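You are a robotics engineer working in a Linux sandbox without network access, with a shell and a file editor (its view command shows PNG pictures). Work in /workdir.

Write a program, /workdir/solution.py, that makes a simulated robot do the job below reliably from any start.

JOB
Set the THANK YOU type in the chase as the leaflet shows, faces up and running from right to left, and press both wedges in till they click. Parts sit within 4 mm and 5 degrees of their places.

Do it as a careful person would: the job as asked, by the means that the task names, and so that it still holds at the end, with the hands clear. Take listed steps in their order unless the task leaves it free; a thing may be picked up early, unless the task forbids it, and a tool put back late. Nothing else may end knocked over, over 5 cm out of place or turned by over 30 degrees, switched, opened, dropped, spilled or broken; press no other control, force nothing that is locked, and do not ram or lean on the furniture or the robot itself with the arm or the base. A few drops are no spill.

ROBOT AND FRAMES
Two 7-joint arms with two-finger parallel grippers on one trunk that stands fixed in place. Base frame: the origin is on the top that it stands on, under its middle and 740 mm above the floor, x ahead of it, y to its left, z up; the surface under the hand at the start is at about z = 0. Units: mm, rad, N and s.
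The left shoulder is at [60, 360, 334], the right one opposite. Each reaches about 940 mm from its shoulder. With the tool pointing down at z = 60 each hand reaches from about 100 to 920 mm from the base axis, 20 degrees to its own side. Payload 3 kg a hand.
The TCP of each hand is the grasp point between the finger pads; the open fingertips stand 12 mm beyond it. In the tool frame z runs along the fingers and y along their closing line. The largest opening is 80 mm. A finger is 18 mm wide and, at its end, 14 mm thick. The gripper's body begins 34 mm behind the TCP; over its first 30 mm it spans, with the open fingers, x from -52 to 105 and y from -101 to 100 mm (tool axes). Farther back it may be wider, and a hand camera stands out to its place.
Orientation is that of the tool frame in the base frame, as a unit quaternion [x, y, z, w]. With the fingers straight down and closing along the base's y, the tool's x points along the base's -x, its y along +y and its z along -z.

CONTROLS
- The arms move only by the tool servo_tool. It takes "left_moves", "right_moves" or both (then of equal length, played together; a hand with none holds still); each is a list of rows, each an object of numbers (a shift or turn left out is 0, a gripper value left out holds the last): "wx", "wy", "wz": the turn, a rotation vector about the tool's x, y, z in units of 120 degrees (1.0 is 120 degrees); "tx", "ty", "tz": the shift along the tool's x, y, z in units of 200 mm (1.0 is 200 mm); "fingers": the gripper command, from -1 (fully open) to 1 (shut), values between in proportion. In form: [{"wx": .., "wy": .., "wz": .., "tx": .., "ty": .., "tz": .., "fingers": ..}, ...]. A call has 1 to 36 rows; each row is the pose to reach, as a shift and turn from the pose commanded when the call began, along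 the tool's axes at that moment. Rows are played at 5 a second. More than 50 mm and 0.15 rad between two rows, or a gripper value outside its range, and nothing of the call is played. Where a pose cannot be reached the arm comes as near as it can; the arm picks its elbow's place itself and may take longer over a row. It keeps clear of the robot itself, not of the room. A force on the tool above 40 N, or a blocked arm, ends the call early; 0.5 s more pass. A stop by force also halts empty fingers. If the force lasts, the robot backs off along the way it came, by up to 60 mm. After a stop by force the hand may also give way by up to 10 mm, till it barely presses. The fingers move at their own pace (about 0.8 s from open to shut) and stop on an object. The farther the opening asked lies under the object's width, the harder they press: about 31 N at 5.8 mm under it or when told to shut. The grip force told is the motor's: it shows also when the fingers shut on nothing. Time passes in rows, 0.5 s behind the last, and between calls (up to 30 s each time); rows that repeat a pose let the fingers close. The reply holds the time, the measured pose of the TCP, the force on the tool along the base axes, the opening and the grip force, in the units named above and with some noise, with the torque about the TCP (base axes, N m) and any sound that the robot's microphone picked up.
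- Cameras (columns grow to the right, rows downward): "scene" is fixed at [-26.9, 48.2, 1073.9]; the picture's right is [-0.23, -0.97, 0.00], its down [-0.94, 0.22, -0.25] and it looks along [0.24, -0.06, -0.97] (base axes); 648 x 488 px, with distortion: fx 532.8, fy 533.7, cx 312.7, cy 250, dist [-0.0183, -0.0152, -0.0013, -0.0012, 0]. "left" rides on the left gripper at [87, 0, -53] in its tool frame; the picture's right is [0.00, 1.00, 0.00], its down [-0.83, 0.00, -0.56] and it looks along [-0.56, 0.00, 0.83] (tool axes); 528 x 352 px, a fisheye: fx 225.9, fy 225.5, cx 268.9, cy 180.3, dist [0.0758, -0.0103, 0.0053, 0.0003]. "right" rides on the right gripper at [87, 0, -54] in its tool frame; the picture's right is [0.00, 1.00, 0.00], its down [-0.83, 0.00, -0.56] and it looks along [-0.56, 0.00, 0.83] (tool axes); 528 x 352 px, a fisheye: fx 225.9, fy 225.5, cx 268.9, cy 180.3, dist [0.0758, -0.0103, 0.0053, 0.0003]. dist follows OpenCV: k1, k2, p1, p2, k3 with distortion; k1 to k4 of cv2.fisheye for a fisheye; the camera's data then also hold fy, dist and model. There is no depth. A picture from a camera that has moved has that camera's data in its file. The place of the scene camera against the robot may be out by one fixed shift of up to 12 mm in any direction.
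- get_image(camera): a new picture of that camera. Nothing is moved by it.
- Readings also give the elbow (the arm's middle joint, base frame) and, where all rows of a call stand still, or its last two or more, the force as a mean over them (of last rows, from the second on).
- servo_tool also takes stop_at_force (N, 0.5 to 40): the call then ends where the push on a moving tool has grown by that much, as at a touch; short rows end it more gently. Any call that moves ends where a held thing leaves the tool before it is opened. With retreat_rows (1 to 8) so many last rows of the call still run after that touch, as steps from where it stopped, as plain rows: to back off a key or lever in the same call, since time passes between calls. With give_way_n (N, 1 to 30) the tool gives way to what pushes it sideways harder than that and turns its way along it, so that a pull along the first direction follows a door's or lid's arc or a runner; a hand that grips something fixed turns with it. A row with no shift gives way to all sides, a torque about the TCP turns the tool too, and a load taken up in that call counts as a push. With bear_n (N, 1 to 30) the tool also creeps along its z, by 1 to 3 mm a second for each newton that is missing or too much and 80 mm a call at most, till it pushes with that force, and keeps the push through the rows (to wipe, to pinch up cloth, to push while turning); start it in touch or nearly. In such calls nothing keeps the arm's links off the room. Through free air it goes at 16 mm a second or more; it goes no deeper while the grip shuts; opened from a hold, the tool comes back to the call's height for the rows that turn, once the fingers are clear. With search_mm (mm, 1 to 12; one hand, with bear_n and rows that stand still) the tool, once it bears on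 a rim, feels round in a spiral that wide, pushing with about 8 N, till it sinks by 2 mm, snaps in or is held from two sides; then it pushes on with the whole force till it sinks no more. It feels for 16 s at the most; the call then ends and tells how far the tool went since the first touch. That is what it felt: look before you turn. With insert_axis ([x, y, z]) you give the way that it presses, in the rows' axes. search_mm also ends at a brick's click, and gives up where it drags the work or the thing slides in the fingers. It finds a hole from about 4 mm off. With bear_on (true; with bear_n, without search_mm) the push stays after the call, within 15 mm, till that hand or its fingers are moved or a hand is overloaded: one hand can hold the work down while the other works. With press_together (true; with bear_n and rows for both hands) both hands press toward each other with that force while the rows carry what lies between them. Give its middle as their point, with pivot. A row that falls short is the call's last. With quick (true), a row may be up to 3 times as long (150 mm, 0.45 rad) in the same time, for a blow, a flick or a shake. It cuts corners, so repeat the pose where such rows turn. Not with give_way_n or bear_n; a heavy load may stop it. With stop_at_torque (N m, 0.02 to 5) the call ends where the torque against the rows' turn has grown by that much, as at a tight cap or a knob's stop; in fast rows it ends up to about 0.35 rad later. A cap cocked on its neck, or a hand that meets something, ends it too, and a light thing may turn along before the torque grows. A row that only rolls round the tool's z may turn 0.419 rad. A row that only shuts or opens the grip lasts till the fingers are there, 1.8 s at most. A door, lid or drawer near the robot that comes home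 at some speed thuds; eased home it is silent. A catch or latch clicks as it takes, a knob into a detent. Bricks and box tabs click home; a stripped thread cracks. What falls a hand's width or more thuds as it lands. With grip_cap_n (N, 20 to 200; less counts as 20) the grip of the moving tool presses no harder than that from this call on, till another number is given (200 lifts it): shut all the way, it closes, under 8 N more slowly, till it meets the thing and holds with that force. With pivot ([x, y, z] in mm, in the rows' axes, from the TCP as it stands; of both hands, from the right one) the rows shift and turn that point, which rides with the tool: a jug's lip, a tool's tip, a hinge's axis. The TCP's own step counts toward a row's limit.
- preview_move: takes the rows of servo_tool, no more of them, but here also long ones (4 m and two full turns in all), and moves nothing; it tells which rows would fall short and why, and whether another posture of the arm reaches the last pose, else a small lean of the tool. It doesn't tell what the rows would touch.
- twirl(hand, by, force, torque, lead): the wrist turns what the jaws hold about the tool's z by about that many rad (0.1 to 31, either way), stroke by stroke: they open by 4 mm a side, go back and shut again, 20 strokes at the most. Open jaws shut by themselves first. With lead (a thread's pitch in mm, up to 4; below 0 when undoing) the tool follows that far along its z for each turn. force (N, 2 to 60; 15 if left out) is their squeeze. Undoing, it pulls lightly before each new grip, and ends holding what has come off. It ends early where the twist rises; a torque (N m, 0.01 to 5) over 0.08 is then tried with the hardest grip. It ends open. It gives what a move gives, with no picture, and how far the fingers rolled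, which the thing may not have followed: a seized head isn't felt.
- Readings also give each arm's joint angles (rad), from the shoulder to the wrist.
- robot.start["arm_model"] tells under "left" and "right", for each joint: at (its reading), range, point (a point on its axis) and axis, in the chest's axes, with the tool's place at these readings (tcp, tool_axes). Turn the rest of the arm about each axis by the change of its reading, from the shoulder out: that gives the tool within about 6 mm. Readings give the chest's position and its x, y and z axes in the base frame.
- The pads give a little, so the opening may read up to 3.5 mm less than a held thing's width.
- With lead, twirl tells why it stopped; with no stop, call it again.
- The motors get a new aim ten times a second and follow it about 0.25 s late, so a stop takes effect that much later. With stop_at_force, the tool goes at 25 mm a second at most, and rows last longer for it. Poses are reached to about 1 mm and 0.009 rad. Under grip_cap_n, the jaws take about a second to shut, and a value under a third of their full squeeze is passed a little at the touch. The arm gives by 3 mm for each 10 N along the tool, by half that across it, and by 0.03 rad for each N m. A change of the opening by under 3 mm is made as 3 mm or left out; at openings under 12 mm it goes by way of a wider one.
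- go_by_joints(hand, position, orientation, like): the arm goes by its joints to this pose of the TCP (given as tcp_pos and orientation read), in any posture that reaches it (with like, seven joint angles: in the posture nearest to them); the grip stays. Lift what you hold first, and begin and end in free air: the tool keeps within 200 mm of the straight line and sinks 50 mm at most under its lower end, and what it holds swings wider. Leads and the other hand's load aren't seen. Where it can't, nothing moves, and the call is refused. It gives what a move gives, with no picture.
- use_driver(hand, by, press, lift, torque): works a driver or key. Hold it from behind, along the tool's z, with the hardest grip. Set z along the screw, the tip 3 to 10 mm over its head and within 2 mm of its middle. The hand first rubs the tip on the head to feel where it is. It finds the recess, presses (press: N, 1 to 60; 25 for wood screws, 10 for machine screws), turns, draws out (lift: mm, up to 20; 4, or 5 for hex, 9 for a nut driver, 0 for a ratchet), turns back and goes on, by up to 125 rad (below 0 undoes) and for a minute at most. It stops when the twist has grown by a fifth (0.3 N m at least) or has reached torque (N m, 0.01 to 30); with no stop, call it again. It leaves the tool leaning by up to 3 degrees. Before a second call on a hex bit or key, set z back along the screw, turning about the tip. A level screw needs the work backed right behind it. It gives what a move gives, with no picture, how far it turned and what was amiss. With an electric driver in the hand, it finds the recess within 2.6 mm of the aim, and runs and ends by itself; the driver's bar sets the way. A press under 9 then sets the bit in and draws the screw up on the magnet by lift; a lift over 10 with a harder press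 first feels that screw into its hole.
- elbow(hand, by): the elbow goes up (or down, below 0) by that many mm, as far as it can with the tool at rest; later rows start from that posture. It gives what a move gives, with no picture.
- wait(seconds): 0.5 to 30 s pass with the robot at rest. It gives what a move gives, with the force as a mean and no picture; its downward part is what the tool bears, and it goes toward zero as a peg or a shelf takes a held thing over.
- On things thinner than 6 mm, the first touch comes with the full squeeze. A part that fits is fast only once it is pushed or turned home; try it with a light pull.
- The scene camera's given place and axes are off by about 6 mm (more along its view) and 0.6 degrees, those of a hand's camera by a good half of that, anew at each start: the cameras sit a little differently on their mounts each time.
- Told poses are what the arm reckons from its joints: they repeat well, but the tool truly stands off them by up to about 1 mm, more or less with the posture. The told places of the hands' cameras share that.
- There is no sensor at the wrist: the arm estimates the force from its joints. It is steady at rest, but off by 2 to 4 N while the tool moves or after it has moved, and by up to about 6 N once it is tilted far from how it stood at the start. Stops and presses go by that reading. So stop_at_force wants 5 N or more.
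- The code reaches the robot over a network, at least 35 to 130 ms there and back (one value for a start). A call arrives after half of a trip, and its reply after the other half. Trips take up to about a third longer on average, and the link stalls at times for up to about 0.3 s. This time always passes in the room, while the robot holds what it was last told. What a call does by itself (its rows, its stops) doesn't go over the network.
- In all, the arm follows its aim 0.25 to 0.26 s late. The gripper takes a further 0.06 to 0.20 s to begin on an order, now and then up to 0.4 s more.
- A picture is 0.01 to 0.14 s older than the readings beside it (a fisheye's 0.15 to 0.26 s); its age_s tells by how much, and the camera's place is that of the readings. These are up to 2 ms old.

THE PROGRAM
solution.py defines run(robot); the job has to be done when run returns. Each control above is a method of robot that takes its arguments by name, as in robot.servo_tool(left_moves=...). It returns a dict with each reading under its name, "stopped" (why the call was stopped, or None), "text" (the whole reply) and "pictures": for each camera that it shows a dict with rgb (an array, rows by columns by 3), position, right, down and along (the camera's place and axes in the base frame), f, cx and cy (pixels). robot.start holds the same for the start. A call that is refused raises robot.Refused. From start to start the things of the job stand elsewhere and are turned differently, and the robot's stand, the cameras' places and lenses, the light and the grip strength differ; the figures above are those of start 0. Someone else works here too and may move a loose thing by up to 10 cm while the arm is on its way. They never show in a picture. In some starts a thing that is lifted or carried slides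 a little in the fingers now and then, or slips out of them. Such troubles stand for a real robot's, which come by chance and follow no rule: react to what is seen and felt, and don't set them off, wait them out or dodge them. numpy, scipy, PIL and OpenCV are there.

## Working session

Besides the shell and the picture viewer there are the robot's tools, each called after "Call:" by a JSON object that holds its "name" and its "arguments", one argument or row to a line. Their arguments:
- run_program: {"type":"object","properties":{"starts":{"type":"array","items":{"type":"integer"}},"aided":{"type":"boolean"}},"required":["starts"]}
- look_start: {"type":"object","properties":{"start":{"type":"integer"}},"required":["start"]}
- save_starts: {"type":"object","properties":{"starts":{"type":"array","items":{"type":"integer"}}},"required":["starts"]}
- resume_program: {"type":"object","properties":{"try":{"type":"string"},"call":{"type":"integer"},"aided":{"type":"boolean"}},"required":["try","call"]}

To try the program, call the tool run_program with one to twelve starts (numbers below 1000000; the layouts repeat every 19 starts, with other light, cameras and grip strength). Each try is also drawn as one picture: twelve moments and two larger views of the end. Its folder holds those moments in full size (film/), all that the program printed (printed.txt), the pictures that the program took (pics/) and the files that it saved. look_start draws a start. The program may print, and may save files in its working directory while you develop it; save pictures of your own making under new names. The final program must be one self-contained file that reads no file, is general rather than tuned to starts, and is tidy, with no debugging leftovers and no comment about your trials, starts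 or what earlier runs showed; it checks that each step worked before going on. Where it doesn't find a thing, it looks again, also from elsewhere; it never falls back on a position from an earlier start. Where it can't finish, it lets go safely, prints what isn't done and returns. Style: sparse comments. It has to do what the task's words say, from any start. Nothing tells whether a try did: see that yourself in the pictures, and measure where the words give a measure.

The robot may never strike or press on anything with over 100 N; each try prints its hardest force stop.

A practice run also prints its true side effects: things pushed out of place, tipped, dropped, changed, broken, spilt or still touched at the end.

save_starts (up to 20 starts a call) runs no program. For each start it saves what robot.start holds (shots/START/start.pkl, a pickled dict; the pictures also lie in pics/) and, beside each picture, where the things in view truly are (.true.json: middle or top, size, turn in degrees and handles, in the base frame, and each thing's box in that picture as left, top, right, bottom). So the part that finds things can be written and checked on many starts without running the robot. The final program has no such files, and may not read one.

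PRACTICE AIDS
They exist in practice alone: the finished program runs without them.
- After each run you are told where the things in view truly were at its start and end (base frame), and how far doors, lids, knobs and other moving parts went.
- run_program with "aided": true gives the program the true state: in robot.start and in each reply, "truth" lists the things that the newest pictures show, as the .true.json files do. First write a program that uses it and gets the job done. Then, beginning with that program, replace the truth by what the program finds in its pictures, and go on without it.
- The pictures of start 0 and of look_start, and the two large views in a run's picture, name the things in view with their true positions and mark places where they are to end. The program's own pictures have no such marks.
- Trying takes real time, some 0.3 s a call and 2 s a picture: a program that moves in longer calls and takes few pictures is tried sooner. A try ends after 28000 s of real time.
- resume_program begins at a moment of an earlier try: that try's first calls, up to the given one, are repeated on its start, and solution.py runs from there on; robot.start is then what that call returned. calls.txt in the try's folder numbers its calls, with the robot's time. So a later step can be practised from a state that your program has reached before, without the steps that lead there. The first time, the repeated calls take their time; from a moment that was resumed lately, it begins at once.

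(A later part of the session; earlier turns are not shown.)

Call:
{"name": "run_program", "arguments": {
  "starts": [19,39,40,41,42,43,45,46,47,48,49,50],
  "aided": true
}}

```text
start 19: the program ran to its end; ended at 1258 s after 624 calls; force stops 0; side effects: none; picture: runs/033_start19/film.png
truly, at the start (base frame, mm): letter t block middle [369.0, 238.0, 20.0], turned -92.0 degrees; letter h block middle [290.0, 108.0, 20.0], turned -92.0 degrees; letter a block middle [468.0, 343.0, 18.0], turned -20.0 degrees; letter n block middle [443.0, 170.0, 20.0], turned -92.0 degrees; letter k block middle [295.0, 306.0, 20.0], turned -92.0 degrees; spacer bar middle [359.0, -284.0, 16.0], turned 18.0 degrees; heart ornament middle [368.0, 172.0, 20.0], turned -92.0 degrees; letter y block middle [478.0, 260.0, 20.0], turned -17.0 degrees; letter o block middle [473.0, 96.0, 20.0], turned 30.0 degrees; letter u block middle [191.0, 258.0, 12.0], turned -37.0 degrees; flower ornament middle [174.0, 134.0, 12.0], turned 60.0 degrees; spacer bar middle [253.0, -394.0, 16.0], turned -94.0 degrees; locking wedge middle [296.0, -363.0, 16.0], turned 15.0 degrees; locking wedge middle [308.0, -399.0, 16.0], turned -163.0 degrees; type leaflet middle [611.0, -92.0, 133.0], turned -89.0 degrees; type board middle [368.0, 204.0, 4.0], turned -92.0 degrees
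truly, at the end (base frame, mm): letter t block middle [387.0, -134.0, 19.0], turned -90.0 degrees; letter h block middle [388.0, -103.0, 19.0], turned -90.0 degrees; letter a block middle [388.0, -71.0, 19.0], turned -90.0 degrees; letter n block middle [388.0, -40.0, 19.0], turned -90.0 degrees; letter k block middle [388.0, -9.0, 19.0], turned -90.0 degrees; spacer bar middle [359.0, -70.0, 15.0], turned -90.0 degrees; heart ornament middle [329.0, -129.0, 19.0], turned -90.0 degrees; letter y block middle [330.0, -96.0, 19.0], turned -90.0 degrees; letter o block middle [330.0, -68.0, 19.0], turned -90.0 degrees; letter u block middle [330.0, -42.0, 19.0], turned -90.0 degrees; flower ornament middle [330.0, -10.0, 19.0], turned -90.0 degrees; spacer bar middle [301.0, -69.0, 15.0], turned -90.0 degrees; locking wedge middle [282.0, -112.0, 24.0], turned 90.0 degrees; locking wedge middle [282.0, -28.0, 24.0], turned -90.0 degrees; furniture board middle [343.0, -362.0, 4.0], turned -87.0 degrees
[27] Setback: stopped (right hand): the held thing left the tool; the commanded pose is now the measured one
[54] Setback: the K did not go down into its place
[54] Setback: stopped (right hand): the held thing left the tool; the commanded pose is now the measured one
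[88] Setback: stopped (left hand): the held thing left the tool; the commanded pose is now the measured one
[101] Setback: no free way for the right arm
[155] end: seated 14 clicked 2 time 1257 cpu 186

start 39: the program ran to its end; ended at 919 s after 488 calls; force stops 0; side effects: none; picture: runs/033_start39/film.png
truly, at the start (base frame, mm): letter t block middle [479.0, 331.0, 20.0], turned -76.0 degrees; letter h block middle [462.0, 84.0, 20.0], turned -11.0 degrees; letter a block middle [425.0, 357.0, 16.0], turned 80.0 degrees; letter n block middle [434.0, 177.0, 20.0], turned -91.0 degrees; letter k block middle [265.0, 398.0, 12.0], turned -47.0 degrees; spacer bar middle [410.0, -320.0, 16.0], turned -90.0 degrees; heart ornament middle [358.0, 178.0, 20.0], turned -91.0 degrees; letter y block middle [473.0, 243.0, 20.0], turned 28.0 degrees; letter o block middle [300.0, 79.0, 20.0], turned 91.0 degrees; letter u block middle [196.0, 262.0, 12.0], turned 38.0 degrees; flower ornament middle [165.0, 146.0, 12.0], turned 96.0 degrees; spacer bar middle [371.0, -294.0, 16.0], turned -90.0 degrees; locking wedge middle [322.0, -243.0, 16.0], turned -171.0 degrees; locking wedge middle [256.0, -339.0, 16.0], turned -136.0 degrees; type leaflet middle [601.0, -85.0, 133.0], turned -92.0 degrees; type board middle [359.0, 210.0, 4.0], turned -91.0 degrees
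truly, at the end (base frame, mm): letter t block middle [387.0, -134.0, 19.0], turned -90.0 degrees; letter h block middle [387.0, -103.0, 19.0], turned -90.0 degrees; letter a block middle [387.0, -71.0, 19.0], turned -90.0 degrees; letter n block middle [387.0, -40.0, 19.0], turned -90.0 degrees; letter k block middle [387.0, -9.0, 19.0], turned -90.0 degrees; spacer bar middle [300.0, -70.0, 15.0], turned -90.0 degrees; heart ornament middle [329.0, -129.0, 19.0], turned -90.0 degrees; letter y block middle [329.0, -96.0, 19.0], turned -90.0 degrees; letter o block middle [329.0, -68.0, 19.0], turned 90.0 degrees; letter u block middle [329.0, -42.0, 19.0], turned -90.0 degrees; flower ornament middle [329.0, -10.0, 19.0], turned -90.0 degrees; spacer bar middle [358.0, -70.0, 15.0], turned -90.0 degrees; locking wedge middle [281.0, -112.0, 24.0], turned 90.0 degrees; locking wedge middle [281.0, -28.0, 24.0], turned 90.0 degrees
[42] Setback: the N is not where it was
[126] end: seated 14 clicked 2 time 918 cpu 118

start 40: the program ran to its end; ended at 874 s after 439 calls; force stops 0; side effects: none; picture: runs/033_start40/film.png
truly, at the start (base frame, mm): letter t block middle [350.0, 244.0, 20.0], turned -90.0 degrees; letter h block middle [274.0, 112.0, 20.0], turned -90.0 degrees; letter a block middle [418.0, 361.0, 16.0], turned 58.0 degrees; letter n block middle [434.0, 187.0, 20.0], turned 76.0 degrees; letter k block middle [190.0, 172.0, 12.0], turned 79.0 degrees; spacer bar middle [422.0, -315.0, 16.0], turned -100.0 degrees; heart ornament middle [485.0, 292.0, 16.0], turned 171.0 degrees; letter y block middle [428.0, 275.0, 20.0], turned -17.0 degrees; letter o block middle [417.0, 102.0, 20.0], turned -107.0 degrees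; letter u block middle [184.0, 267.0, 12.0], turned -5.0 degrees; flower ornament middle [274.0, 178.0, 20.0], turned -90.0 degrees; spacer bar middle [345.0, -383.0, 16.0], turned -111.0 degrees; locking wedge middle [299.0, -230.0, 16.0], turned 154.0 degrees; locking wedge middle [239.0, -295.0, 12.0], turned 77.0 degrees; type leaflet middle [613.0, -150.0, 133.0], turned -90.0 degrees; type chase middle [340.0, -70.0, 10.0], turned -90.0 degrees
truly, at the end (base frame, mm): letter t block middle [387.0, -134.0, 19.0], turned -90.0 degrees; letter h block middle [387.0, -103.0, 19.0], turned -90.0 degrees; letter a block middle [387.0, -71.0, 19.0], turned -90.0 degrees; letter n block middle [387.0, -40.0, 19.0], turned -90.0 degrees; letter k block middle [387.0, -9.0, 19.0], turned -90.0 degrees; spacer bar middle [358.0, -71.0, 15.0], turned -90.0 degrees; heart ornament middle [329.0, -129.0, 19.0], turned -90.0 degrees; letter y block middle [329.0, -96.0, 19.0], turned -90.0 degrees; letter o block middle [329.0, -68.0, 19.0], turned 90.0 degrees; letter u block middle [329.0, -42.0, 19.0], turned -90.0 degrees; flower ornament middle [329.0, -10.0, 19.0], turned -90.0 degrees; spacer bar middle [300.0, -70.0, 15.0], turned -90.0 degrees; locking wedge middle [282.0, -112.0, 24.0], turned 91.0 degrees; locking wedge middle [282.0, -28.0, 24.0], turned 91.0 degrees
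[110] end: seated 14 clicked 2 time 873 cpu 111

start 41: the program ran to its end; ended at 935 s after 468 calls; force stops 0; side effects: none; picture: runs/033_start41/film.png
truly, at the start (base frame, mm): letter t block middle [350.0, 194.0, 20.0], turned -90.0 degrees; letter h block middle [274.0, 62.0, 20.0], turned -90.0 degrees; letter a block middle [455.0, 291.0, 20.0], turned 131.0 degrees; letter n block middle [434.0, 120.0, 20.0], turned -179.0 degrees; letter k block middle [274.0, 260.0, 20.0], turned -90.0 degrees; spacer bar middle [374.0, -411.0, 16.0], turned 65.0 degrees; heart ornament middle [350.0, 128.0, 20.0], turned -90.0 degrees; letter y block middle [415.0, 209.0, 20.0], turned -122.0 degrees; letter o block middle [350.0, 62.0, 20.0], turned -90.0 degrees; letter u block middle [178.0, 200.0, 12.0], turned -51.0 degrees; flower ornament middle [180.0, 138.0, 12.0], turned -100.0 degrees; spacer bar middle [288.0, -427.0, 16.0], turned -90.0 degrees; locking wedge middle [276.0, -255.0, 13.0], turned 74.0 degrees; locking wedge middle [237.0, -379.0, 12.0], turned 135.0 degrees; type leaflet middle [599.0, -98.0, 133.0], turned -90.0 degrees; type board middle [350.0, 160.0, 4.0], turned -90.0 degrees
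truly, at the end (base frame, mm): letter t block middle [387.0, -184.0, 19.0], turned -90.0 degrees; letter h block middle [387.0, -153.0, 19.0], turned -90.0 degrees; letter a block middle [387.0, -121.0, 19.0], turned -90.0 degrees; letter n block middle [387.0, -90.0, 19.0], turned -90.0 degrees; letter k block middle [387.0, -59.0, 19.0], turned -90.0 degrees; spacer bar middle [358.0, -119.0, 15.0], turned 90.0 degrees; heart ornament middle [329.0, -179.0, 19.0], turned -90.0 degrees; letter y block middle [329.0, -146.0, 19.0], turned -90.0 degrees; letter o block middle [328.0, -118.0, 19.0], turned -90.0 degrees; letter u block middle [329.0, -92.0, 19.0], turned -90.0 degrees; flower ornament middle [329.0, -60.0, 19.0], turned 91.0 degrees; spacer bar middle [299.0, -120.0, 15.0], turned 90.0 degrees; locking wedge middle [281.0, -78.0, 24.0], turned 90.0 degrees; locking wedge middle [281.0, -162.0, 24.0], turned 91.0 degrees; furniture board middle [350.0, -370.0, 4.0], turned -90.0 degrees
[57] Setback: the heart is not where it was
[122] end: seated 14 clicked 2 time 934 cpu 151

start 42: the program ran to its end; ended at 1017 s after 446 calls; force stops 0; side effects: none; picture: runs/033_start42/film.png
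truly, at the start (base frame, mm): letter t block middle [350.0, 244.0, 20.0], turned -90.0 degrees; letter h block middle [448.0, 111.0, 20.0], turned -151.0 degrees; letter a block middle [467.0, 355.0, 17.0], turned 138.0 degrees; letter n block middle [426.0, 178.0, 20.0], turned -90.0 degrees; letter k block middle [174.0, 123.0, 12.0], turned 62.0 degrees; spacer bar middle [425.0, -333.0, 16.0], turned -101.0 degrees; heart ornament middle [350.0, 178.0, 20.0], turned -90.0 degrees; letter y block middle [441.0, 255.0, 20.0], turned -169.0 degrees; letter o block middle [350.0, 112.0, 20.0], turned -90.0 degrees; letter u block middle [174.0, 208.0, 12.0], turned 92.0 degrees; flower ornament middle [274.0, 178.0, 20.0], turned -90.0 degrees; spacer bar middle [350.0, -383.0, 16.0], turned -98.0 degrees; locking wedge middle [275.0, -224.0, 16.0], turned 59.0 degrees; locking wedge middle [259.0, -310.0, 16.0], turned -156.0 degrees; type leaflet middle [591.0, -157.0, 133.0], turned -88.0 degrees; type board middle [350.0, 210.0, 4.0], turned -90.0 degrees
truly, at the end (base frame, mm): letter t block middle [387.0, -134.0, 19.0], turned -90.0 degrees; letter h block middle [387.0, -103.0, 19.0], turned 90.0 degrees; letter a block middle [387.0, -71.0, 19.0], turned -90.0 degrees; letter n block middle [387.0, -40.0, 19.0], turned -90.0 degrees; letter k block middle [387.0, -9.0, 19.0], turned -89.0 degrees; spacer bar middle [350.0, -70.0, 15.0], turned -91.0 degrees; heart ornament middle [350.0, 178.0, 20.0], turned -90.0 degrees; letter y block middle [441.0, 255.0, 20.0], turned -169.0 degrees; letter o block middle [350.0, 112.0, 20.0], turned -90.0 degrees; letter u block middle [174.0, 208.0, 12.0], turned 92.0 degrees; flower ornament middle [274.0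, 178.0, 20.0], turned -90.0 degrees; spacer bar middle [350.0, -383.0, 16.0], turned -98.0 degrees; locking wedge middle [275.0, -224.0, 16.0], turned 60.0 degrees; locking wedge middle [259.0, -310.0, 16.0], turned -156.0 degrees
[32] Setback: stopped (left hand): the held thing left the tool; the commanded pose is now the measured one
[50] Setback: the H slipped out
[86] Setback: the bar is not seen to sit in its place
[92] Setback: there is no way to take the bar
[98] Setback: there is no way to take the bar
[104] Setback: there is no way to take the bar
[110] Setback: there is no way to take the bar
[116] Setback: there is no way to take the bar
[122] Setback: there is no way to take the bar
[128] Setback: there is no way to take the bar
[134] Setback: there is no way to take the bar
[140] Setback: there is no way to take the bar
[146] Setback: there is no way to take the bar
[146] end: seated 5 clicked 0 time 1016 cpu 575

start 43: the program ran to its end; ended at 1089 s after 539 calls; force stops 0; side effects: none; picture: runs/033_start43/film.png
truly, at the start (base frame, mm): letter t block middle [459.0, 319.0, 12.0], turned -118.0 degrees; letter h block middle [274.0, 62.0, 20.0], turned -90.0 degrees; letter a block middle [426.0, 260.0, 20.0], turned -90.0 degrees; letter n block middle [428.0, 88.0, 20.0], turned 162.0 degrees; letter k block middle [177.0, 229.0, 12.0], turned 105.0 degrees; spacer bar middle [398.0, -355.0, 16.0], turned -83.0 degrees; heart ornament middle [350.0, 128.0, 20.0], turned -90.0 degrees; letter y block middle [451.0, 190.0, 20.0], turned 83.0 degrees; letter o block middle [478.0, 12.0, 15.0], turned 137.0 degrees; letter u block middle [145.0, 76.0, 12.0], turned -55.0 degrees; flower ornament middle [274.0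, 128.0, 20.0], turned -90.0 degrees; spacer bar middle [343.0, -362.0, 16.0], turned -83.0 degrees; locking wedge middle [275.0, -279.0, 16.0], turned -162.0 degrees; locking wedge middle [278.0, -389.0, 16.0], turned -59.0 degrees; type leaflet middle [614.0, -130.0, 133.0], turned -90.0 degrees; type chase middle [340.0, -120.0, 10.0], turned -90.0 degrees
truly, at the end (base frame, mm): letter t block middle [387.0, -184.0, 19.0], turned -90.0 degrees; letter h block middle [387.0, -153.0, 19.0], turned -90.0 degrees; letter a block middle [387.0, -120.0, 19.0], turned -90.0 degrees; letter n block middle [387.0, -89.0, 19.0], turned -90.0 degrees; letter k block middle [387.0, -58.0, 19.0], turned -90.0 degrees; spacer bar middle [358.0, -120.0, 15.0], turned -90.0 degrees; heart ornament middle [329.0, -179.0, 19.0], turned -90.0 degrees; letter y block middle [329.0, -146.0, 19.0], turned -90.0 degrees; letter o block middle [329.0, -118.0, 19.0], turned 90.0 degrees; letter u block middle [329.0, -92.0, 19.0], turned -90.0 degrees; flower ornament middle [329.0, -60.0, 19.0], turned -90.0 degrees; spacer bar middle [300.0, -120.0, 15.0], turned 90.0 degrees; locking wedge middle [281.0, -162.0, 24.0], turned 89.0 degrees; locking wedge middle [281.0, -78.0, 24.0], turned 90.0 degrees; furniture board middle [338.0, -362.0, 4.0], turned -83.0 degrees
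[97] Setback: the bar is not seen to sit in its place
[135] end: seated 14 clicked 2 time 1089 cpu 168

start 45: the program ran to its end; ended at 839 s after 449 calls; force stops 0; side effects: none; picture: runs/033_start45/film.png
truly, at the start (base frame, mm): letter t block middle [467.0, 249.0, 20.0], turned -159.0 degrees; letter h block middle [274.0, 112.0, 20.0], turned -90.0 degrees; letter a block middle [426.0, 310.0, 20.0], turned -90.0 degrees; letter n block middle [481.0, 186.0, 17.0], turned 85.0 degrees; letter k block middle [270.0, 397.0, 12.0], turned -113.0 degrees; spacer bar middle [436.0, -281.0, 16.0], turned -131.0 degrees; heart ornament middle [415.0, 192.0, 20.0], turned 84.0 degrees; letter y block middle [486.0, 354.0, 16.0], turned 104.0 degrees; letter o block middle [350.0, 112.0, 20.0], turned -90.0 degrees; letter u block middle [185.0, 158.0, 12.0], turned -34.0 degrees; flower ornament middle [274.0, 178.0, 20.0], turned -90.0 degrees; spacer bar middle [368.0, -417.0, 16.0], turned 162.0 degrees; locking wedge middle [297.0, -239.0, 16.0], turned -168.0 degrees; locking wedge middle [317.0, -353.0, 16.0], turned 76.0 degrees; type leaflet middle [610.0, -70.0, 133.0], turned -90.0 degrees; type board middle [350.0, 210.0, 4.0], turned -90.0 degrees
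truly, at the end (base frame, mm): letter t block middle [387.0, -135.0, 19.0], turned -90.0 degrees; letter h block middle [387.0, -104.0, 19.0], turned -90.0 degrees; letter a block middle [387.0, -71.0, 19.0], turned -90.0 degrees; letter n block middle [387.0, -40.0, 19.0], turned -90.0 degrees; letter k block middle [387.0, -9.0, 19.0], turned -90.0 degrees; spacer bar middle [358.0, -70.0, 15.0], turned 90.0 degrees; heart ornament middle [329.0, -130.0, 19.0], turned -90.0 degrees; letter y block middle [329.0, -96.0, 19.0], turned -90.0 degrees; letter o block middle [329.0, -69.0, 19.0], turned -90.0 degrees; letter u block middle [329.0, -42.0, 19.0], turned -90.0 degrees; flower ornament middle [329.0, -11.0, 19.0], turned -90.0 degrees; spacer bar middle [300.0, -70.0, 15.0], turned -90.0 degrees; locking wedge middle [282.0, -112.0, 24.0], turned 90.0 degrees; locking wedge middle [282.0, -28.0, 24.0], turned 90.0 degrees
[37] Setback: the A is not where it was
[114] end: seated 14 clicked 2 time 838 cpu 89

start 46: the program ran to its end; ended at 929 s after 481 calls; force stops 0; side effects: none; picture: runs/033_start46/film.png
truly, at the start (base frame, mm): letter t block middle [405.0, 149.0, 20.0], turned -174.0 degrees; letter h block middle [274.0, 12.0, 20.0], turned -90.0 degrees; letter a block middle [486.0, 114.0, 16.0], turned -142.0 degrees; letter n block middle [450.0, 49.0, 20.0], turned -109.0 degrees; letter k block middle [186.0, 231.0, 12.0], turned 169.0 degrees; spacer bar middle [255.0, -530.0, 14.0], turned 10.0 degrees; heart ornament middle [350.0, 78.0, 20.0], turned -90.0 degrees; letter y block middle [464.0, 253.0, 18.0], turned 125.0 degrees; letter o block middle [465.0, -36.0, 17.0], turned -26.0 degrees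; letter u block middle [181.0, 99.0, 12.0], turned 35.0 degrees; flower ornament middle [274.0, 78.0, 20.0], turned -90.0 degrees; spacer bar middle [382.0, -400.0, 16.0], turned -127.0 degrees; locking wedge middle [292.0, -330.0, 16.0], turned 47.0 degrees; locking wedge middle [295.0, -465.0, 25.0], turned -90.0 degrees; type leaflet middle [602.0, -184.0, 133.0], turned -91.0 degrees; type board middle [350.0, 110.0, 4.0], turned -90.0 degrees
truly, at the end (base frame, mm): letter t block middle [386.0, -234.0, 19.0], turned -90.0 degrees; letter h block middle [386.0, -203.0, 19.0], turned -90.0 degrees; letter a block middle [385.0, -170.0, 19.0], turned -90.0 degrees; letter n block middle [385.0, -140.0, 19.0], turned -90.0 degrees; letter k block middle [385.0, -108.0, 19.0], turned -90.0 degrees; spacer bar middle [298.0, -170.0, 15.0], turned -90.0 degrees; heart ornament middle [328.0, -229.0, 19.0], turned -90.0 degrees; letter y block middle [328.0, -196.0, 19.0], turned -90.0 degrees; letter o block middle [327.0, -168.0, 19.0], turned -90.0 degrees; letter u block middle [327.0, -142.0, 19.0], turned -90.0 degrees; flower ornament middle [327.0, -110.0, 19.0], turned -90.0 degrees; spacer bar middle [356.0, -169.0, 15.0], turned -90.0 degrees; locking wedge middle [280.0, -212.0, 24.0], turned 91.0 degrees; locking wedge middle [279.0, -128.0, 24.0], turned 90.0 degrees; furniture board middle [350.0, -420.0, 4.0], turned -90.0 degrees
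[118] end: seated 14 clicked 2 time 929 cpu 106

start 47: the program ran to its end; ended at 2652 s after 1029 calls; force stops 1, the hardest at 40 N; side effects: none; picture: runs/033_start47/film.png
truly, at the start (base frame, mm): letter t block middle [352.0, 188.0, 20.0], turned -87.0 degrees; letter h block middle [283.0, 52.0, 20.0], turned -87.0 degrees; letter a block middle [416.0, 324.0, 12.0], turned -118.0 degrees; letter n block middle [451.0, 159.0, 20.0], turned -121.0 degrees; letter k block middle [273.0, 250.0, 20.0], turned -87.0 degrees; spacer bar middle [441.0, -318.0, 15.0], turned 81.0 degrees; heart ornament middle [355.0, 122.0, 20.0], turned -87.0 degrees; letter y block middle [412.0, 260.0, 20.0], turned -66.0 degrees; letter o block middle [460.0, 14.0, 17.0], turned 36.0 degrees; letter u block middle [294.0, 358.0, 12.0], turned -127.0 degrees; flower ornament middle [178.0, 173.0, 12.0], turned -53.0 degrees; spacer bar middle [353.0, -361.0, 16.0], turned -84.0 degrees; locking wedge middle [256.0, -363.0, 16.0], turned 112.0 degrees; locking wedge middle [296.0, -489.0, 12.0], turned 177.0 degrees; type leaflet middle [616.0, -110.0, 133.0], turned -90.0 degrees; type board middle [354.0, 154.0, 4.0], turned -87.0 degrees
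truly, at the end (base frame, mm): letter t block middle [410.0, -184.0, 19.0], turned -93.0 degrees; letter h block middle [412.0, -153.0, 19.0], turned -93.0 degrees; letter a block middle [413.0, -121.0, 19.0], turned -93.0 degrees; letter n block middle [415.0, -90.0, 19.0], turned -93.0 degrees; letter k block middle [416.0, -59.0, 19.0], turned -93.0 degrees; spacer bar middle [384.0, -119.0, 15.0], turned -93.0 degrees; heart ornament middle [353.0, -176.0, 19.0], turned -93.0 degrees; letter y block middle [354.0, -143.0, 19.0], turned -93.0 degrees; letter o block middle [356.0, -115.0, 19.0], turned 87.0 degrees; letter u block middle [357.0, -89.0, 19.0], turned -93.0 degrees; flower ornament middle [358.0, -58.0, 19.0], turned 87.0 degrees; spacer bar middle [327.0, -115.0, 15.0], turned -93.0 degrees; locking wedge middle [310.0, -73.0, 24.0], turned 88.0 degrees; locking wedge middle [306.0, -156.0, 24.0], turned 87.0 degrees; furniture board middle [348.0, -362.0, 4.0], turned -84.0 degrees
[124] Setback: the fingers met something on the way to the bar
[131] Setback: the fingers met something on the way to the bar
[138] Setback: the fingers met something on the way to the bar
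[155] Setback: there is no way to take the flower
[167] Setback: there is no way to take the flower
[271] end: seated 14 clicked 2 time 2652 cpu 1043

start 48: the program ran to its end; ended at 1083 s after 531 calls; force stops 0; side effects: none; picture: runs/033_start48/film.png
truly, at the start (base frame, mm): letter t block middle [488.0, 181.0, 15.0], turned 14.0 degrees; letter h block middle [417.0, 46.0, 20.0], turned -45.0 degrees; letter a block middle [460.0, 249.0, 20.0], turned 13.0 degrees; letter n block middle [426.0, 128.0, 20.0], turned -90.0 degrees; letter k block middle [194.0, 342.0, 12.0], turned 68.0 degrees; spacer bar middle [436.0, -373.0, 14.0], turned 77.0 degrees; heart ornament middle [350.0, 128.0, 20.0], turned -90.0 degrees; letter y block middle [426.0, 194.0, 20.0], turned -90.0 degrees; letter o block middle [350.0, 62.0, 20.0], turned -90.0 degrees; letter u block middle [168.0, 86.0, 12.0], turned -162.0 degrees; flower ornament middle [191.0, 209.0, 12.0], turned 14.0 degrees; spacer bar middle [334.0, -366.0, 16.0], turned -79.0 degrees; locking wedge middle [247.0, -257.0, 12.0], turned 125.0 degrees; locking wedge middle [272.0, -392.0, 16.0], turned -177.0 degrees; type leaflet middle [591.0, -210.0, 133.0], turned -87.0 degrees; type board middle [350.0, 160.0, 4.0], turned -90.0 degrees
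truly, at the end (base frame, mm): letter t block middle [386.0, -184.0, 19.0], turned -90.0 degrees; letter h block middle [387.0, -153.0, 19.0], turned -90.0 degrees; letter a block middle [387.0, -120.0, 19.0], turned -90.0 degrees; letter n block middle [387.0, -90.0, 19.0], turned -90.0 degrees; letter k block middle [387.0, -59.0, 19.0], turned -90.0 degrees; spacer bar middle [299.0, -120.0, 15.0], turned -90.0 degrees; heart ornament middle [328.0, -179.0, 19.0], turned -90.0 degrees; letter y block middle [329.0, -146.0, 19.0], turned -90.0 degrees; letter o block middle [329.0, -118.0, 19.0], turned -90.0 degrees; letter u block middle [329.0, -92.0, 19.0], turned -90.0 degrees; flower ornament middle [329.0, -60.0, 19.0], turned -90.0 degrees; spacer bar middle [358.0, -119.0, 15.0], turned -90.0 degrees; locking wedge middle [281.0, -162.0, 24.0], turned -90.0 degrees; locking wedge middle [281.0, -78.0, 24.0], turned -90.0 degrees; furniture board middle [329.0, -367.0, 4.0], turned -79.0 degrees
[90] Setback: no free way for the right arm
[126] end: seated 14 clicked 2 time 1083 cpu 193

start 49: the program ran to its end; ended at 1436 s after 678 calls; force stops 0; side effects: none; picture: runs/033_start49/film.png
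truly, at the start (base frame, mm): letter t block middle [484.0, 373.0, 16.0], turned -177.0 degrees; letter h block middle [390.0, 166.0, 18.0], turned -67.0 degrees; letter a block middle [426.0, 410.0, 20.0], turned -90.0 degrees; letter n block middle [475.0, 304.0, 19.0], turned -72.0 degrees; letter k block middle [184.0, 378.0, 12.0], turned 19.0 degrees; spacer bar middle [453.0, -285.0, 13.0], turned -83.0 degrees; heart ornament middle [350.0, 278.0, 20.0], turned -90.0 degrees; letter y block middle [359.0, 465.0, 15.0], turned 109.0 degrees; letter o block middle [458.0, 208.0, 20.0], turned 95.0 degrees; letter u block middle [180.0, 284.0, 12.0], turned -104.0 degrees; flower ornament middle [182.0, 465.0, 12.0], turned 62.0 degrees; spacer bar middle [365.0, -295.0, 16.0], turned -86.0 degrees; locking wedge middle [246.0, -111.0, 13.0], turned 156.0 degrees; locking wedge middle [297.0, -287.0, 16.0], turned -29.0 degrees; type leaflet middle [610.0, 30.0, 133.0], turned -90.0 degrees; type board middle [350.0, 310.0, 4.0], turned -90.0 degrees
truly, at the end (base frame, mm): letter t block middle [387.0, -35.0, 19.0], turned -90.0 degrees; letter h block middle [387.0, -4.0, 19.0], turned -90.0 degrees; letter a block middle [387.0, 29.0, 19.0], turned -90.0 degrees; letter n block middle [387.0, 59.0, 19.0], turned -90.0 degrees; letter k block middle [387.0, 91.0, 19.0], turned -90.0 degrees; spacer bar middle [299.0, 30.0, 15.0], turned -90.0 degrees; heart ornament middle [329.0, -30.0, 19.0], turned -90.0 degrees; letter y block middle [329.0, 4.0, 19.0], turned -90.0 degrees; letter o block middle [329.0, 31.0, 19.0], turned 90.0 degrees; letter u block middle [329.0, 58.0, 19.0], turned -90.0 degrees; flower ornament middle [329.0, 89.0, 19.0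], turned 90.0 degrees; spacer bar middle [358.0, 30.0, 15.0], turned -90.0 degrees; locking wedge middle [281.0, -12.0, 24.0], turned 90.0 degrees; locking wedge middle [281.0, 72.0, 24.0], turned 91.0 degrees
[84] Setback: the grip on the U is 54.1 mm wide
[129] Setback: stopped (right hand): the held thing left the tool; the commanded pose is now the measured one
[139] Setback: stopped (right hand): the held thing left the tool; the commanded pose is now the measured one
[163] end: seated 14 clicked 2 time 1435 cpu 235

start 50: the program ran to its end; ended at 901 s after 456 calls; force stops 0; side effects: none; picture: runs/033_start50/film.png
truly, at the start (base frame, mm): letter t block middle [483.0, 54.0, 16.0], turned 179.0 degrees; letter h block middle [440.0, -4.0, 20.0], turned -145.0 degrees; letter a block middle [485.0, 227.0, 16.0], turned 144.0 degrees; letter n block middle [426.0, 78.0, 20.0], turned -90.0 degrees; letter k block middle [172.0, 187.0, 12.0], turned 66.0 degrees; spacer bar middle [395.0, -522.0, 15.0], turned -80.0 degrees; heart ornament middle [350.0, 78.0, 20.0], turned -90.0 degrees; letter y block middle [405.0, 204.0, 20.0], turned -7.0 degrees; letter o block middle [350.0, 12.0, 20.0], turned -90.0 degrees; letter u block middle [274.0, 144.0, 20.0], turned -90.0 degrees; flower ornament middle [171.0, 110.0, 12.0], turned -111.0 degrees; spacer bar middle [470.0, -460.0, 9.0], turned 86.0 degrees; locking wedge middle [260.0, -354.0, 16.0], turned 43.0 degrees; locking wedge middle [281.0, -428.0, 16.0], turned 175.0 degrees; type leaflet middle [607.0, -183.0, 133.0], turned -90.0 degrees; furniture board middle [350.0, -414.0, 4.0], turned -90.0 degrees
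truly, at the end (base frame, mm): letter t block middle [387.0, -234.0, 19.0], turned -90.0 degrees; letter h block middle [387.0, -203.0, 19.0], turned 90.0 degrees; letter a block middle [387.0, -170.0, 19.0], turned -90.0 degrees; letter n block middle [387.0, -140.0, 19.0], turned -90.0 degrees; letter k block middle [387.0, -109.0, 19.0], turned -90.0 degrees; spacer bar middle [300.0, -170.0, 15.0], turned 90.0 degrees; heart ornament middle [329.0, -229.0, 19.0], turned -90.0 degrees; letter y block middle [329.0, -196.0, 19.0], turned -90.0 degrees; letter o block middle [329.0, -168.0, 19.0], turned -90.0 degrees; letter u block middle [329.0, -142.0, 19.0], turned -90.0 degrees; flower ornament middle [329.0, -110.0, 19.0], turned 90.0 degrees; spacer bar middle [358.0, -170.0, 15.0], turned 90.0 degrees; locking wedge middle [282.0, -128.0, 24.0], turned 91.0 degrees; locking wedge middle [282.0, -212.0, 24.0], turned 90.0 degrees; furniture board middle [350.0, -414.0, 4.0], turned -90.0 degrees
[115] end: seated 14 clicked 2 time 901 cpu 124
```

```bash
cd /workdir; grep -v "chase \[" runs/033_start42/trace.txt | awk -F'[][]' '$2>=82 && $2<=93' | cut -c1-220; echo ----43; grep -v "chase \[" runs/033_start43/trace.txt | awk -F'[][]' '$2>=94 && $2<=108' | grep -v "sits [A-Zfh]" | cut -c1-220
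```

```text
[83]     seen bar [ 424.7 -333.8   14.9] yaw 79 tilt 0 0.94 0.87 rival 0.70 2 | true spacer bar [-0.3 -0.8 -1.1] yaw -101 tilt 0
[83]     bar set 2.1 
[84]       pre-grasp [-0.2 -0.3 -0.2] 1.00 0.76
[85]       in hand [ 0.2 -0.5 -1.4 -0.   0.1 -0.7] 1.00 0.74
[85]       seat [-0.5  0.9  0.4] None [-2.1  3.5 -2.6]
[86]       sits bar [-8.   0.2 -0.3  0.3 -0.1 -1.6] 0.98 0.66 0.70
[86] Setback: the bar is not seen to sit in its place
[90]       sits T [ 0.2 -0.2  0.3 -0.5 -0.8 -0.3] 0.79 0.50 0.84
[90]       sits H [ 0.   0.1  0.6 -0.5 -0.2 -0.2] 0.79 0.51 0.82
[90]       sits A [-0.1  0.1  0.7 -0.2  0.6  0.1] 0.82 0.53 0.86
[90]       sits N [ 0.1  0.2  0.5 -0.5  0.4 -0. ] 0.76 0.57 0.82
[90]       sits K [-0.   0.7  0.2  0.7  0.2  0.7] 0.72 0.55 0.79
[90]       sits bar [-7.6  0.3 -0.  -0.   0.5 -1.5] 0.96 0.67 0.70
[90]   audit [0, 1, 2, 3, 4] heart(349,177) wedge(276,-226) wedge(260,-311) flower(274,177) bar(349,-384) Y(441,254) O(350,111) U(173,207) bar(350,-71)
[92]     seen bar [350.7 -71.3  13.8] yaw -90 tilt 0 1.00 0.81 rival 0.73 2 | true spacer bar [ 0.7 -1.3 -1.2] yaw -91 tilt 0
[92]     bar set 9.0 
[92] Setback: there is no way to take the bar
----43
[94]     seen bar [ 323.3 -385.4   14.9] yaw -81 tilt 0 0.90 0.94 rival 0.71 2 | true spacer bar [-0.7 -0.4 -1.1] yaw -82 tilt 0
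[94]     bar set 1.6 
[95]       pre-grasp [ 0.3 -0.7  0. ] 1.00 0.80
[96]       in hand [-0.1 -0.6  0.1 -0.1  1.9 -0.1] 0.74 0.61
[96]       seat [-0.4 -0.  -0.2] None [2.8 0.7 0.4]
[97]       sits bar [-1.  -3.   6.  -4.6  0.   0.4] 0.94 0.59 0.70
[97] Setback: the bar is not seen to sit in its place
[101]       sits bar [-0.1 -0.4 -0.1 -0.   0.4 -0.3] 0.99 0.72 0.70
[101]       sits bar [-0.9 -3.2  6.2 -4.4 -1.7  0.4] 0.94 0.73 0.70
[101]   audit [0, 1, 2, 3, 4, 5, 6, 7, 8, 9, 10] wedge(277,-389) wedge(274,-279) bar(300,-123)
[103]     seen bar [ 299.4 -123.4   20.5] yaw -89 tilt 4 0.99 0.83 rival 0.74 2 | true spacer bar [ 0.4 -0.4 -0.5] yaw 90 tilt 5
[108]       sits bar [-0.1 -0.5 -0.2  0.2  1.6 -0.1] 0.99 0.78 0.70
[108]       sits bar [-0.8 -0.4  0.3 -0.1 -1.2  0.4] 0.99 0.68 0.70
[108]   audit [0, 1, 2, 3, 4, 5, 6, 7, 8, 9, 10, 11] wedge(277,-389) wedge(274,-279)
```

```bash
cd /workdir; awk -F'[][]' '$2>=105 && $2<=245' runs/033_start47/trace.txt | grep -v "sits [A-Zh]\|in hand\|pre-grasp" | grep -v "chase \[ *-\?0\.[0-9]* *-\?0\.[0-9]* " | cut -c1-170 | head -130
```

```text
[107]       chase [ 2.2  3.3 -0.3 -2.5] 0.32
[107]       sits bar [ 1.3 -3.8  0.1  0.1  0.  -0.8] -0.88 0.02 0.70
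[107]       sits flower [ 2.   1.3  0.4 -0.5 -0.1  3.4] -0.16 0.07 0.70
[107]       sits bar [-0.4 -0.  -0.   0.1  0.1  1.9] -0.93 0.01 0.70
[107]       sits wedge [ 5.2 -1.1 -0.  -0.7 -0.2  1.6] -0.55 0.06 0.70
[107]       sits wedge [ 0. -0. -0.  0.  0.  0.] -0.84 0.00 0.70
[107]   audit [] bar(325,-116) bar(385,-115) flower(358,-55) heart(353,-175) T(409,-181) Y(355,-140) wedge(307,-156) A(414,-119) wedge(310,-72) K(416,-57) O(355,-113) N(4
[109]     seen wedge [310.9 -71.7  25. ] yaw -91 tilt 0 0.72 0.61 rival 0.90 2 | true locking wedge [0.9 1.3 1. ] yaw 87 tilt 0
[109]     wedge set 14.0 move
[110]       heard pop
[111]       put down [-0.2  0.   0.4] None
[113]     seen wedge [ 306.1 -157.    23.7] yaw -91 tilt 0 0.85 0.74 rival 0.82 2 | true locking wedge [ 0.1 -0.  -0.3] yaw 88 tilt 0
[113]     wedge set 14.0 move
[114]       heard pop
[115]       put down [0.1 0.1 1. ] None
[117]     seen bar [ 324.1 -115.    15.8] yaw -92 tilt 1 0.72 0.45 rival 0.92 2 | true spacer bar [-0.9  1.   0.8] yaw -93 tilt 0
[117]     bar set 14.0 
[119]     seen O [ 354.8 -114.3   25.4] yaw -92 tilt 24 0.63 0.57 rival 0.47 2 | true letter o block [-0.2  0.7  0.4] yaw -93 tilt 24
[121]       put down [-0.   0.   0.4] None
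[123]     seen bar [ 324.  -114.8   15.9] yaw -92 tilt 0 0.77 0.48 rival 0.66 2 | true spacer bar [-1.   1.2  0.9] yaw -93 tilt 0
[123]     bar set 14.0 move
[124]       approach [ 0.3 -0.1  7.8] [-0.  0. -1.] 32.0 32.5 [-0.5 -0.2 -1.3] time: 1154.2
left_elbow: [181
[124] Setback: the fingers met something on the way to the bar
[128]   audit [] bar(384,-118) flower(358,-55) T(411,-183) A(413,-119) K(415,-58) N(414,-89) wedge(209,-23) heart(353,-175) wedge(180,-183) O(212,-120) bar(325,-115) U(35
[130]     seen bar [ 326.2 -115.6   14.4] yaw -92 tilt 0 0.80 0.45 rival 0.79 2 | true spacer bar [ 1.2  0.4 -0.6] yaw -93 tilt 0
[130]     bar set 14.0 move
[131]       approach [0.2 0.9 3.7] [ 0. -0. -1.] 32.0 32.5 [-1.6 -1.9  4.3] time: 1247.1
[131] Setback: the fingers met something on the way to the bar
[135]       chase [ 9.3 -0.3 -0.2 -0.1] 0.30
[135]   audit [] bar(384,-118) flower(358,-54) A(413,-119) K(416,-57) N(415,-88) wedge(209,-22) heart(353,-176) wedge(180,-183) O(212,-120) bar(325,-116) U(356,-86) T(411
[137]     seen bar [ 325.8 -114.9   14.7] yaw -92 tilt 0 0.85 0.46 rival 0.78 2 | true spacer bar [ 0.8  1.1 -0.3] yaw -93 tilt 0
[137]     bar set 14.0 move
[138]       approach [ 0.1  0.5 10. ] [ 0. -0. -1.] 32.0 32.2 [-2.7 -1.3  0.8] time: 1329.0
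[138] Setback: the fingers met something on the way to the bar
[142]       chase [ 7.  -0.5 -0.3  0. ] 0.33
[142]   audit [] bar(384,-118) flower(358,-55) A(413,-119) K(416,-57) N(414,-88) wedge(209,-23) heart(353,-176) wedge(180,-183) O(212,-120) U(356,-87) T(411,-183) H(412,-
[144]     seen bar [ 325.3 -114.8   15.5] yaw -92 tilt 0 0.80 0.45 rival 0.82 2 | true spacer bar [0.3 1.2 0.5] yaw -93 tilt 0
[144]     bar set 14.0 move
[146]       put down [0.  0.  1.9] stopped in row 17 (right hand): the force on the tool changed by as much as was asked; the commanded pose now lies on the row's line, a
[148]     seen flower [359.1 -55.7  18.6] yaw -92 tilt 0 0.82 0.74 rival 0.68 2 | true flower ornament [ 1.1  0.3 -0.4] yaw 87 tilt 0
[148]     flower set 14.0 
[150]     seen U [356.9 -86.5  19.5] yaw -91 tilt 0 0.77 0.63 rival 0.55 2 | true letter u block [-0.1  1.5  0.5] yaw -93 tilt 0
[151] other posture [ 1.   0.  -0.3  2.7 -0.6  0.5  1.7] [ 1.3  0.  -0.6  2.7 -0.6  0.5  1.7]
[152]     seen bar [ 384.6 -117.    14.8] yaw 88 tilt 83 0.70 0.54 rival 0.95 2 | true spacer bar [ 0.6  1.  -0.2] yaw -93 tilt 0
[153]     seen bar [ 384.9 -116.7   14.8] yaw 87 tilt 85 0.76 0.79 rival 0.75 3 | true spacer bar [ 0.9  1.3 -0.2] yaw -93 tilt 0
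[155]     seen bar [ 384.9 -116.7   14.8] yaw 87 tilt 85 0.76 0.79 rival 0.75 2 | true spacer bar [ 0.9  1.3 -0.2] yaw -93 tilt 0
[155] Setback: there is no way to take the flower
[159]       chase [ 6.7 -0.3 -0.4 -0. ] 0.66
[159]   audit [0] A(414,-119) K(416,-57) wedge(209,-23) heart(353,-175) wedge(180,-183) O(212,-120) bar(403,140) flower(358,-55) U(357,-86) N(415,-88) Y(354,-142) H(413,-
[161]     seen flower [359.  -55.6  18.6] yaw -92 tilt 2 0.78 0.76 rival 0.72 2 | true flower ornament [ 1.   0.4 -0.4] yaw 87 tilt 0
[161]     flower set 14.0 
[163]     seen U [357.1 -87.3  19.5] yaw -92 tilt 0 0.82 0.64 rival 0.58 2 | true letter u block [0.1 0.7 0.5] yaw -93 tilt 0
[165]     seen bar [ 386.2 -122.8   15.5] yaw -92 tilt 0 0.95 0.80 rival 0.93 2 | true spacer bar [ 2.2 -4.8  0.5] yaw -93 tilt 0
[167]     seen K [416.8 -58.3  18.5] yaw -92 tilt 0 0.75 0.63 rival 0.30 2 | true letter k block [ 0.8  0.7 -0.5] yaw -93 tilt 0
[167] Setback: there is no way to take the flower
[171]   audit [0, 1] A(414,-119) wedge(209,-23) heart(352,-176) wedge(180,-183) O(212,-120) bar(403,140) N(415,-88) Y(355,-142) flower(358,-55) U(357,-87) bar(385,-116) K
[173]     seen flower [358.9 -55.8  19.5] yaw -92 tilt 0 0.79 0.72 rival 0.71 2 | true flower ornament [0.9 0.2 0.5] yaw 87 tilt 0
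[173]     flower set 14.0 
[175]     seen U [357.  -87.3  19.5] yaw -92 tilt 0 0.76 0.63 rival 0.53 2 | true letter u block [0.  0.7 0.5] yaw -93 tilt 0
[177]       put down [-0.   0.3  0.9] None
[179]     seen flower [357.8 -55.7  18.1] yaw -92 tilt 0 0.79 0.73 rival 0.62 2 | true flower ornament [ 0.8  0.3 -0.9] yaw 87 tilt 0
[179]     flower set 14.0 move
[181]       put down [ 0.1 -0.3 -0.2] stopped in row 18 (left hand): the force on the tool changed by as much as was asked; the commanded pose now lies on the row's line,
[183]     seen Y [ 353.8 -142.2   19.5] yaw -92 tilt 0 0.77 0.63 rival 0.60 2 | true letter y block [-0.2  0.8  0.5] yaw -93 tilt 0
[183]     Y set 14.0 move
[185]       put down [0.3 0.1 0.7] None
[187]     seen heart [ 351.5 -176.    18.8] yaw -91 tilt 0 0.76 0.65  2 | true heart ornament [-0.5 -0.  -0.2] yaw -93 tilt 0
[187]     heart set 14.0 move
[189]       put down [ 0.5 -0.1  0.4] stopped in row 18 (right hand): the force on the tool changed by as much as was asked; the commanded pose now lies on the row's line
[191]     seen bar [ 383.9 -116.5   15.5] yaw -91 tilt 0 1.00 0.77 rival 0.76 2 | true spacer bar [-0.1  1.5  0.5] yaw -93 tilt 0
[191]     bar set 14.0 
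[193]     seen A [ 413.9 -119.8   18.6] yaw -92 tilt 0 0.77 0.73  2 | true letter a block [ 0.9  0.2 -0.4] yaw -93 tilt 0
[195]       put down [ 0.5 -0.4  0.8] stopped in row 16 (right hand): the force on the tool changed by as much as was asked; the commanded pose now lies on the row's line
[197]     seen bar [ 384.9 -117.6   13.7] yaw -92 tilt 0 0.92 0.73 rival 0.76 2 | true spacer bar [ 0.9  0.4 -1.3] yaw -93 tilt 0
[197]     bar set 14.0 move
[199]       put down [ 0.1 -0.7  1.3] stopped in row 18 (left hand): the force on the tool changed by as much as was asked; the commanded pose now lies on the row's line,
[201]     seen K [416.  -58.4  18.5] yaw -92 tilt 0 0.70 0.47  2 | true letter k block [ 0.   0.6 -0.5] yaw -93 tilt 0
[201]     K set 14.0 move
[203]       put down [-0.1 -0.   0.2] stopped in row 18 (left hand): the force on the tool changed by as much as was asked; the commanded pose now lies on the row's line,
[205]     seen N [414.4 -89.3  19.5] yaw -92 tilt 0 0.72 0.60 rival 0.76 2 | true letter n block [-0.6  0.7  0.5] yaw -93 tilt 0
[205]     N set 14.0 move
[207]       put down [ 0.4 -0.2  1.3] stopped in row 16 (left hand): the force on the tool changed by as much as was asked; the commanded pose now lies on the row's line,
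[209]     seen A [315.5 186.3  19.6] yaw 44 tilt 0 0.76 0.61 rival 0.47 2 | true letter a block [ 0.5  0.3 -0.4] yaw 44 tilt 0
[209]     A set 0.7 
[211]       seat [-1.  -0.  -0.4] None [-4.6 -0.4  0.9]
[214]     seen N [385.  191.2  19.6] yaw -134 tilt 0 0.74 0.56 rival 0.78 2 | true letter n block [ 1.   0.2 -0.4] yaw -135 tilt 0
[214]     N set 1.1 
[216]       seat [-0.4  0.5  0.5] None [-2.8  0.4  0.5]
[219]     seen K [148.9 -23.6  11.8] yaw -179 tilt 0 0.81 0.69 rival 0.29 2 | true letter k block [ 0.9  0.4 -0.2] yaw -180 tilt 0
[219]     K set 1.3 
[221]       seat [-0.3  0.4  0.1] None [-1.7  1.7  0.7]
[224]     seen bar [ 116.7 -152.5    7.5] yaw 45 tilt 0 0.92 0.90 rival 0.63 2 | true spacer bar [ 0.7 -0.5 -0.5] yaw -135 tilt 0
[224]     bar set 2.4 
[226]       seat [-0.2  1.3 -0.2] None [-1.   4.   1.3]
[227]       sits bar [-3.   1.3  0.2 -0.5 -0.  -0.1] 0.95 0.58 0.70
[229]     seen heart [180.   71.9  11.5] yaw 90 tilt 0 0.82 0.80  2 | true heart ornament [ 1.  -0.1 -0.5] yaw 90 tilt 0
[229]     heart set 2.6 
[231]       seat [-1.   0.6 -0.5] None [-3.   0.5 -0.4]
[234]     seen Y [ 329.1 -362.3   19.5] yaw -90 tilt 0 0.81 0.58 rival 0.67 2 | true letter y block [ 0.1 -0.3 -0.5] yaw -91 tilt 0
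[234]     Y set 0.1 
[236]       seat [-0.2  0.3  0.2] None [-0.8  0.6 -1. ]
[239]     seen O [ 212.3 -119.2   11.9] yaw 0 tilt 0 0.78 0.66 rival 0.59 2 | true letter o block [ 0.3  0.8 -0.1] yaw 180 tilt 0
[239]     O set 0.0 
[241]       seat [-0.8  0.1  0.4] None [-1.   1.8 -0.2]
[244]     seen U [342.4 255.7  19.5] yaw 44 tilt 0 0.74 0.68 rival 0.60 2 | true letter u block [ 1.4  0.7 -0.5] yaw 44 tilt 0
[244]     U set 1.0 
```

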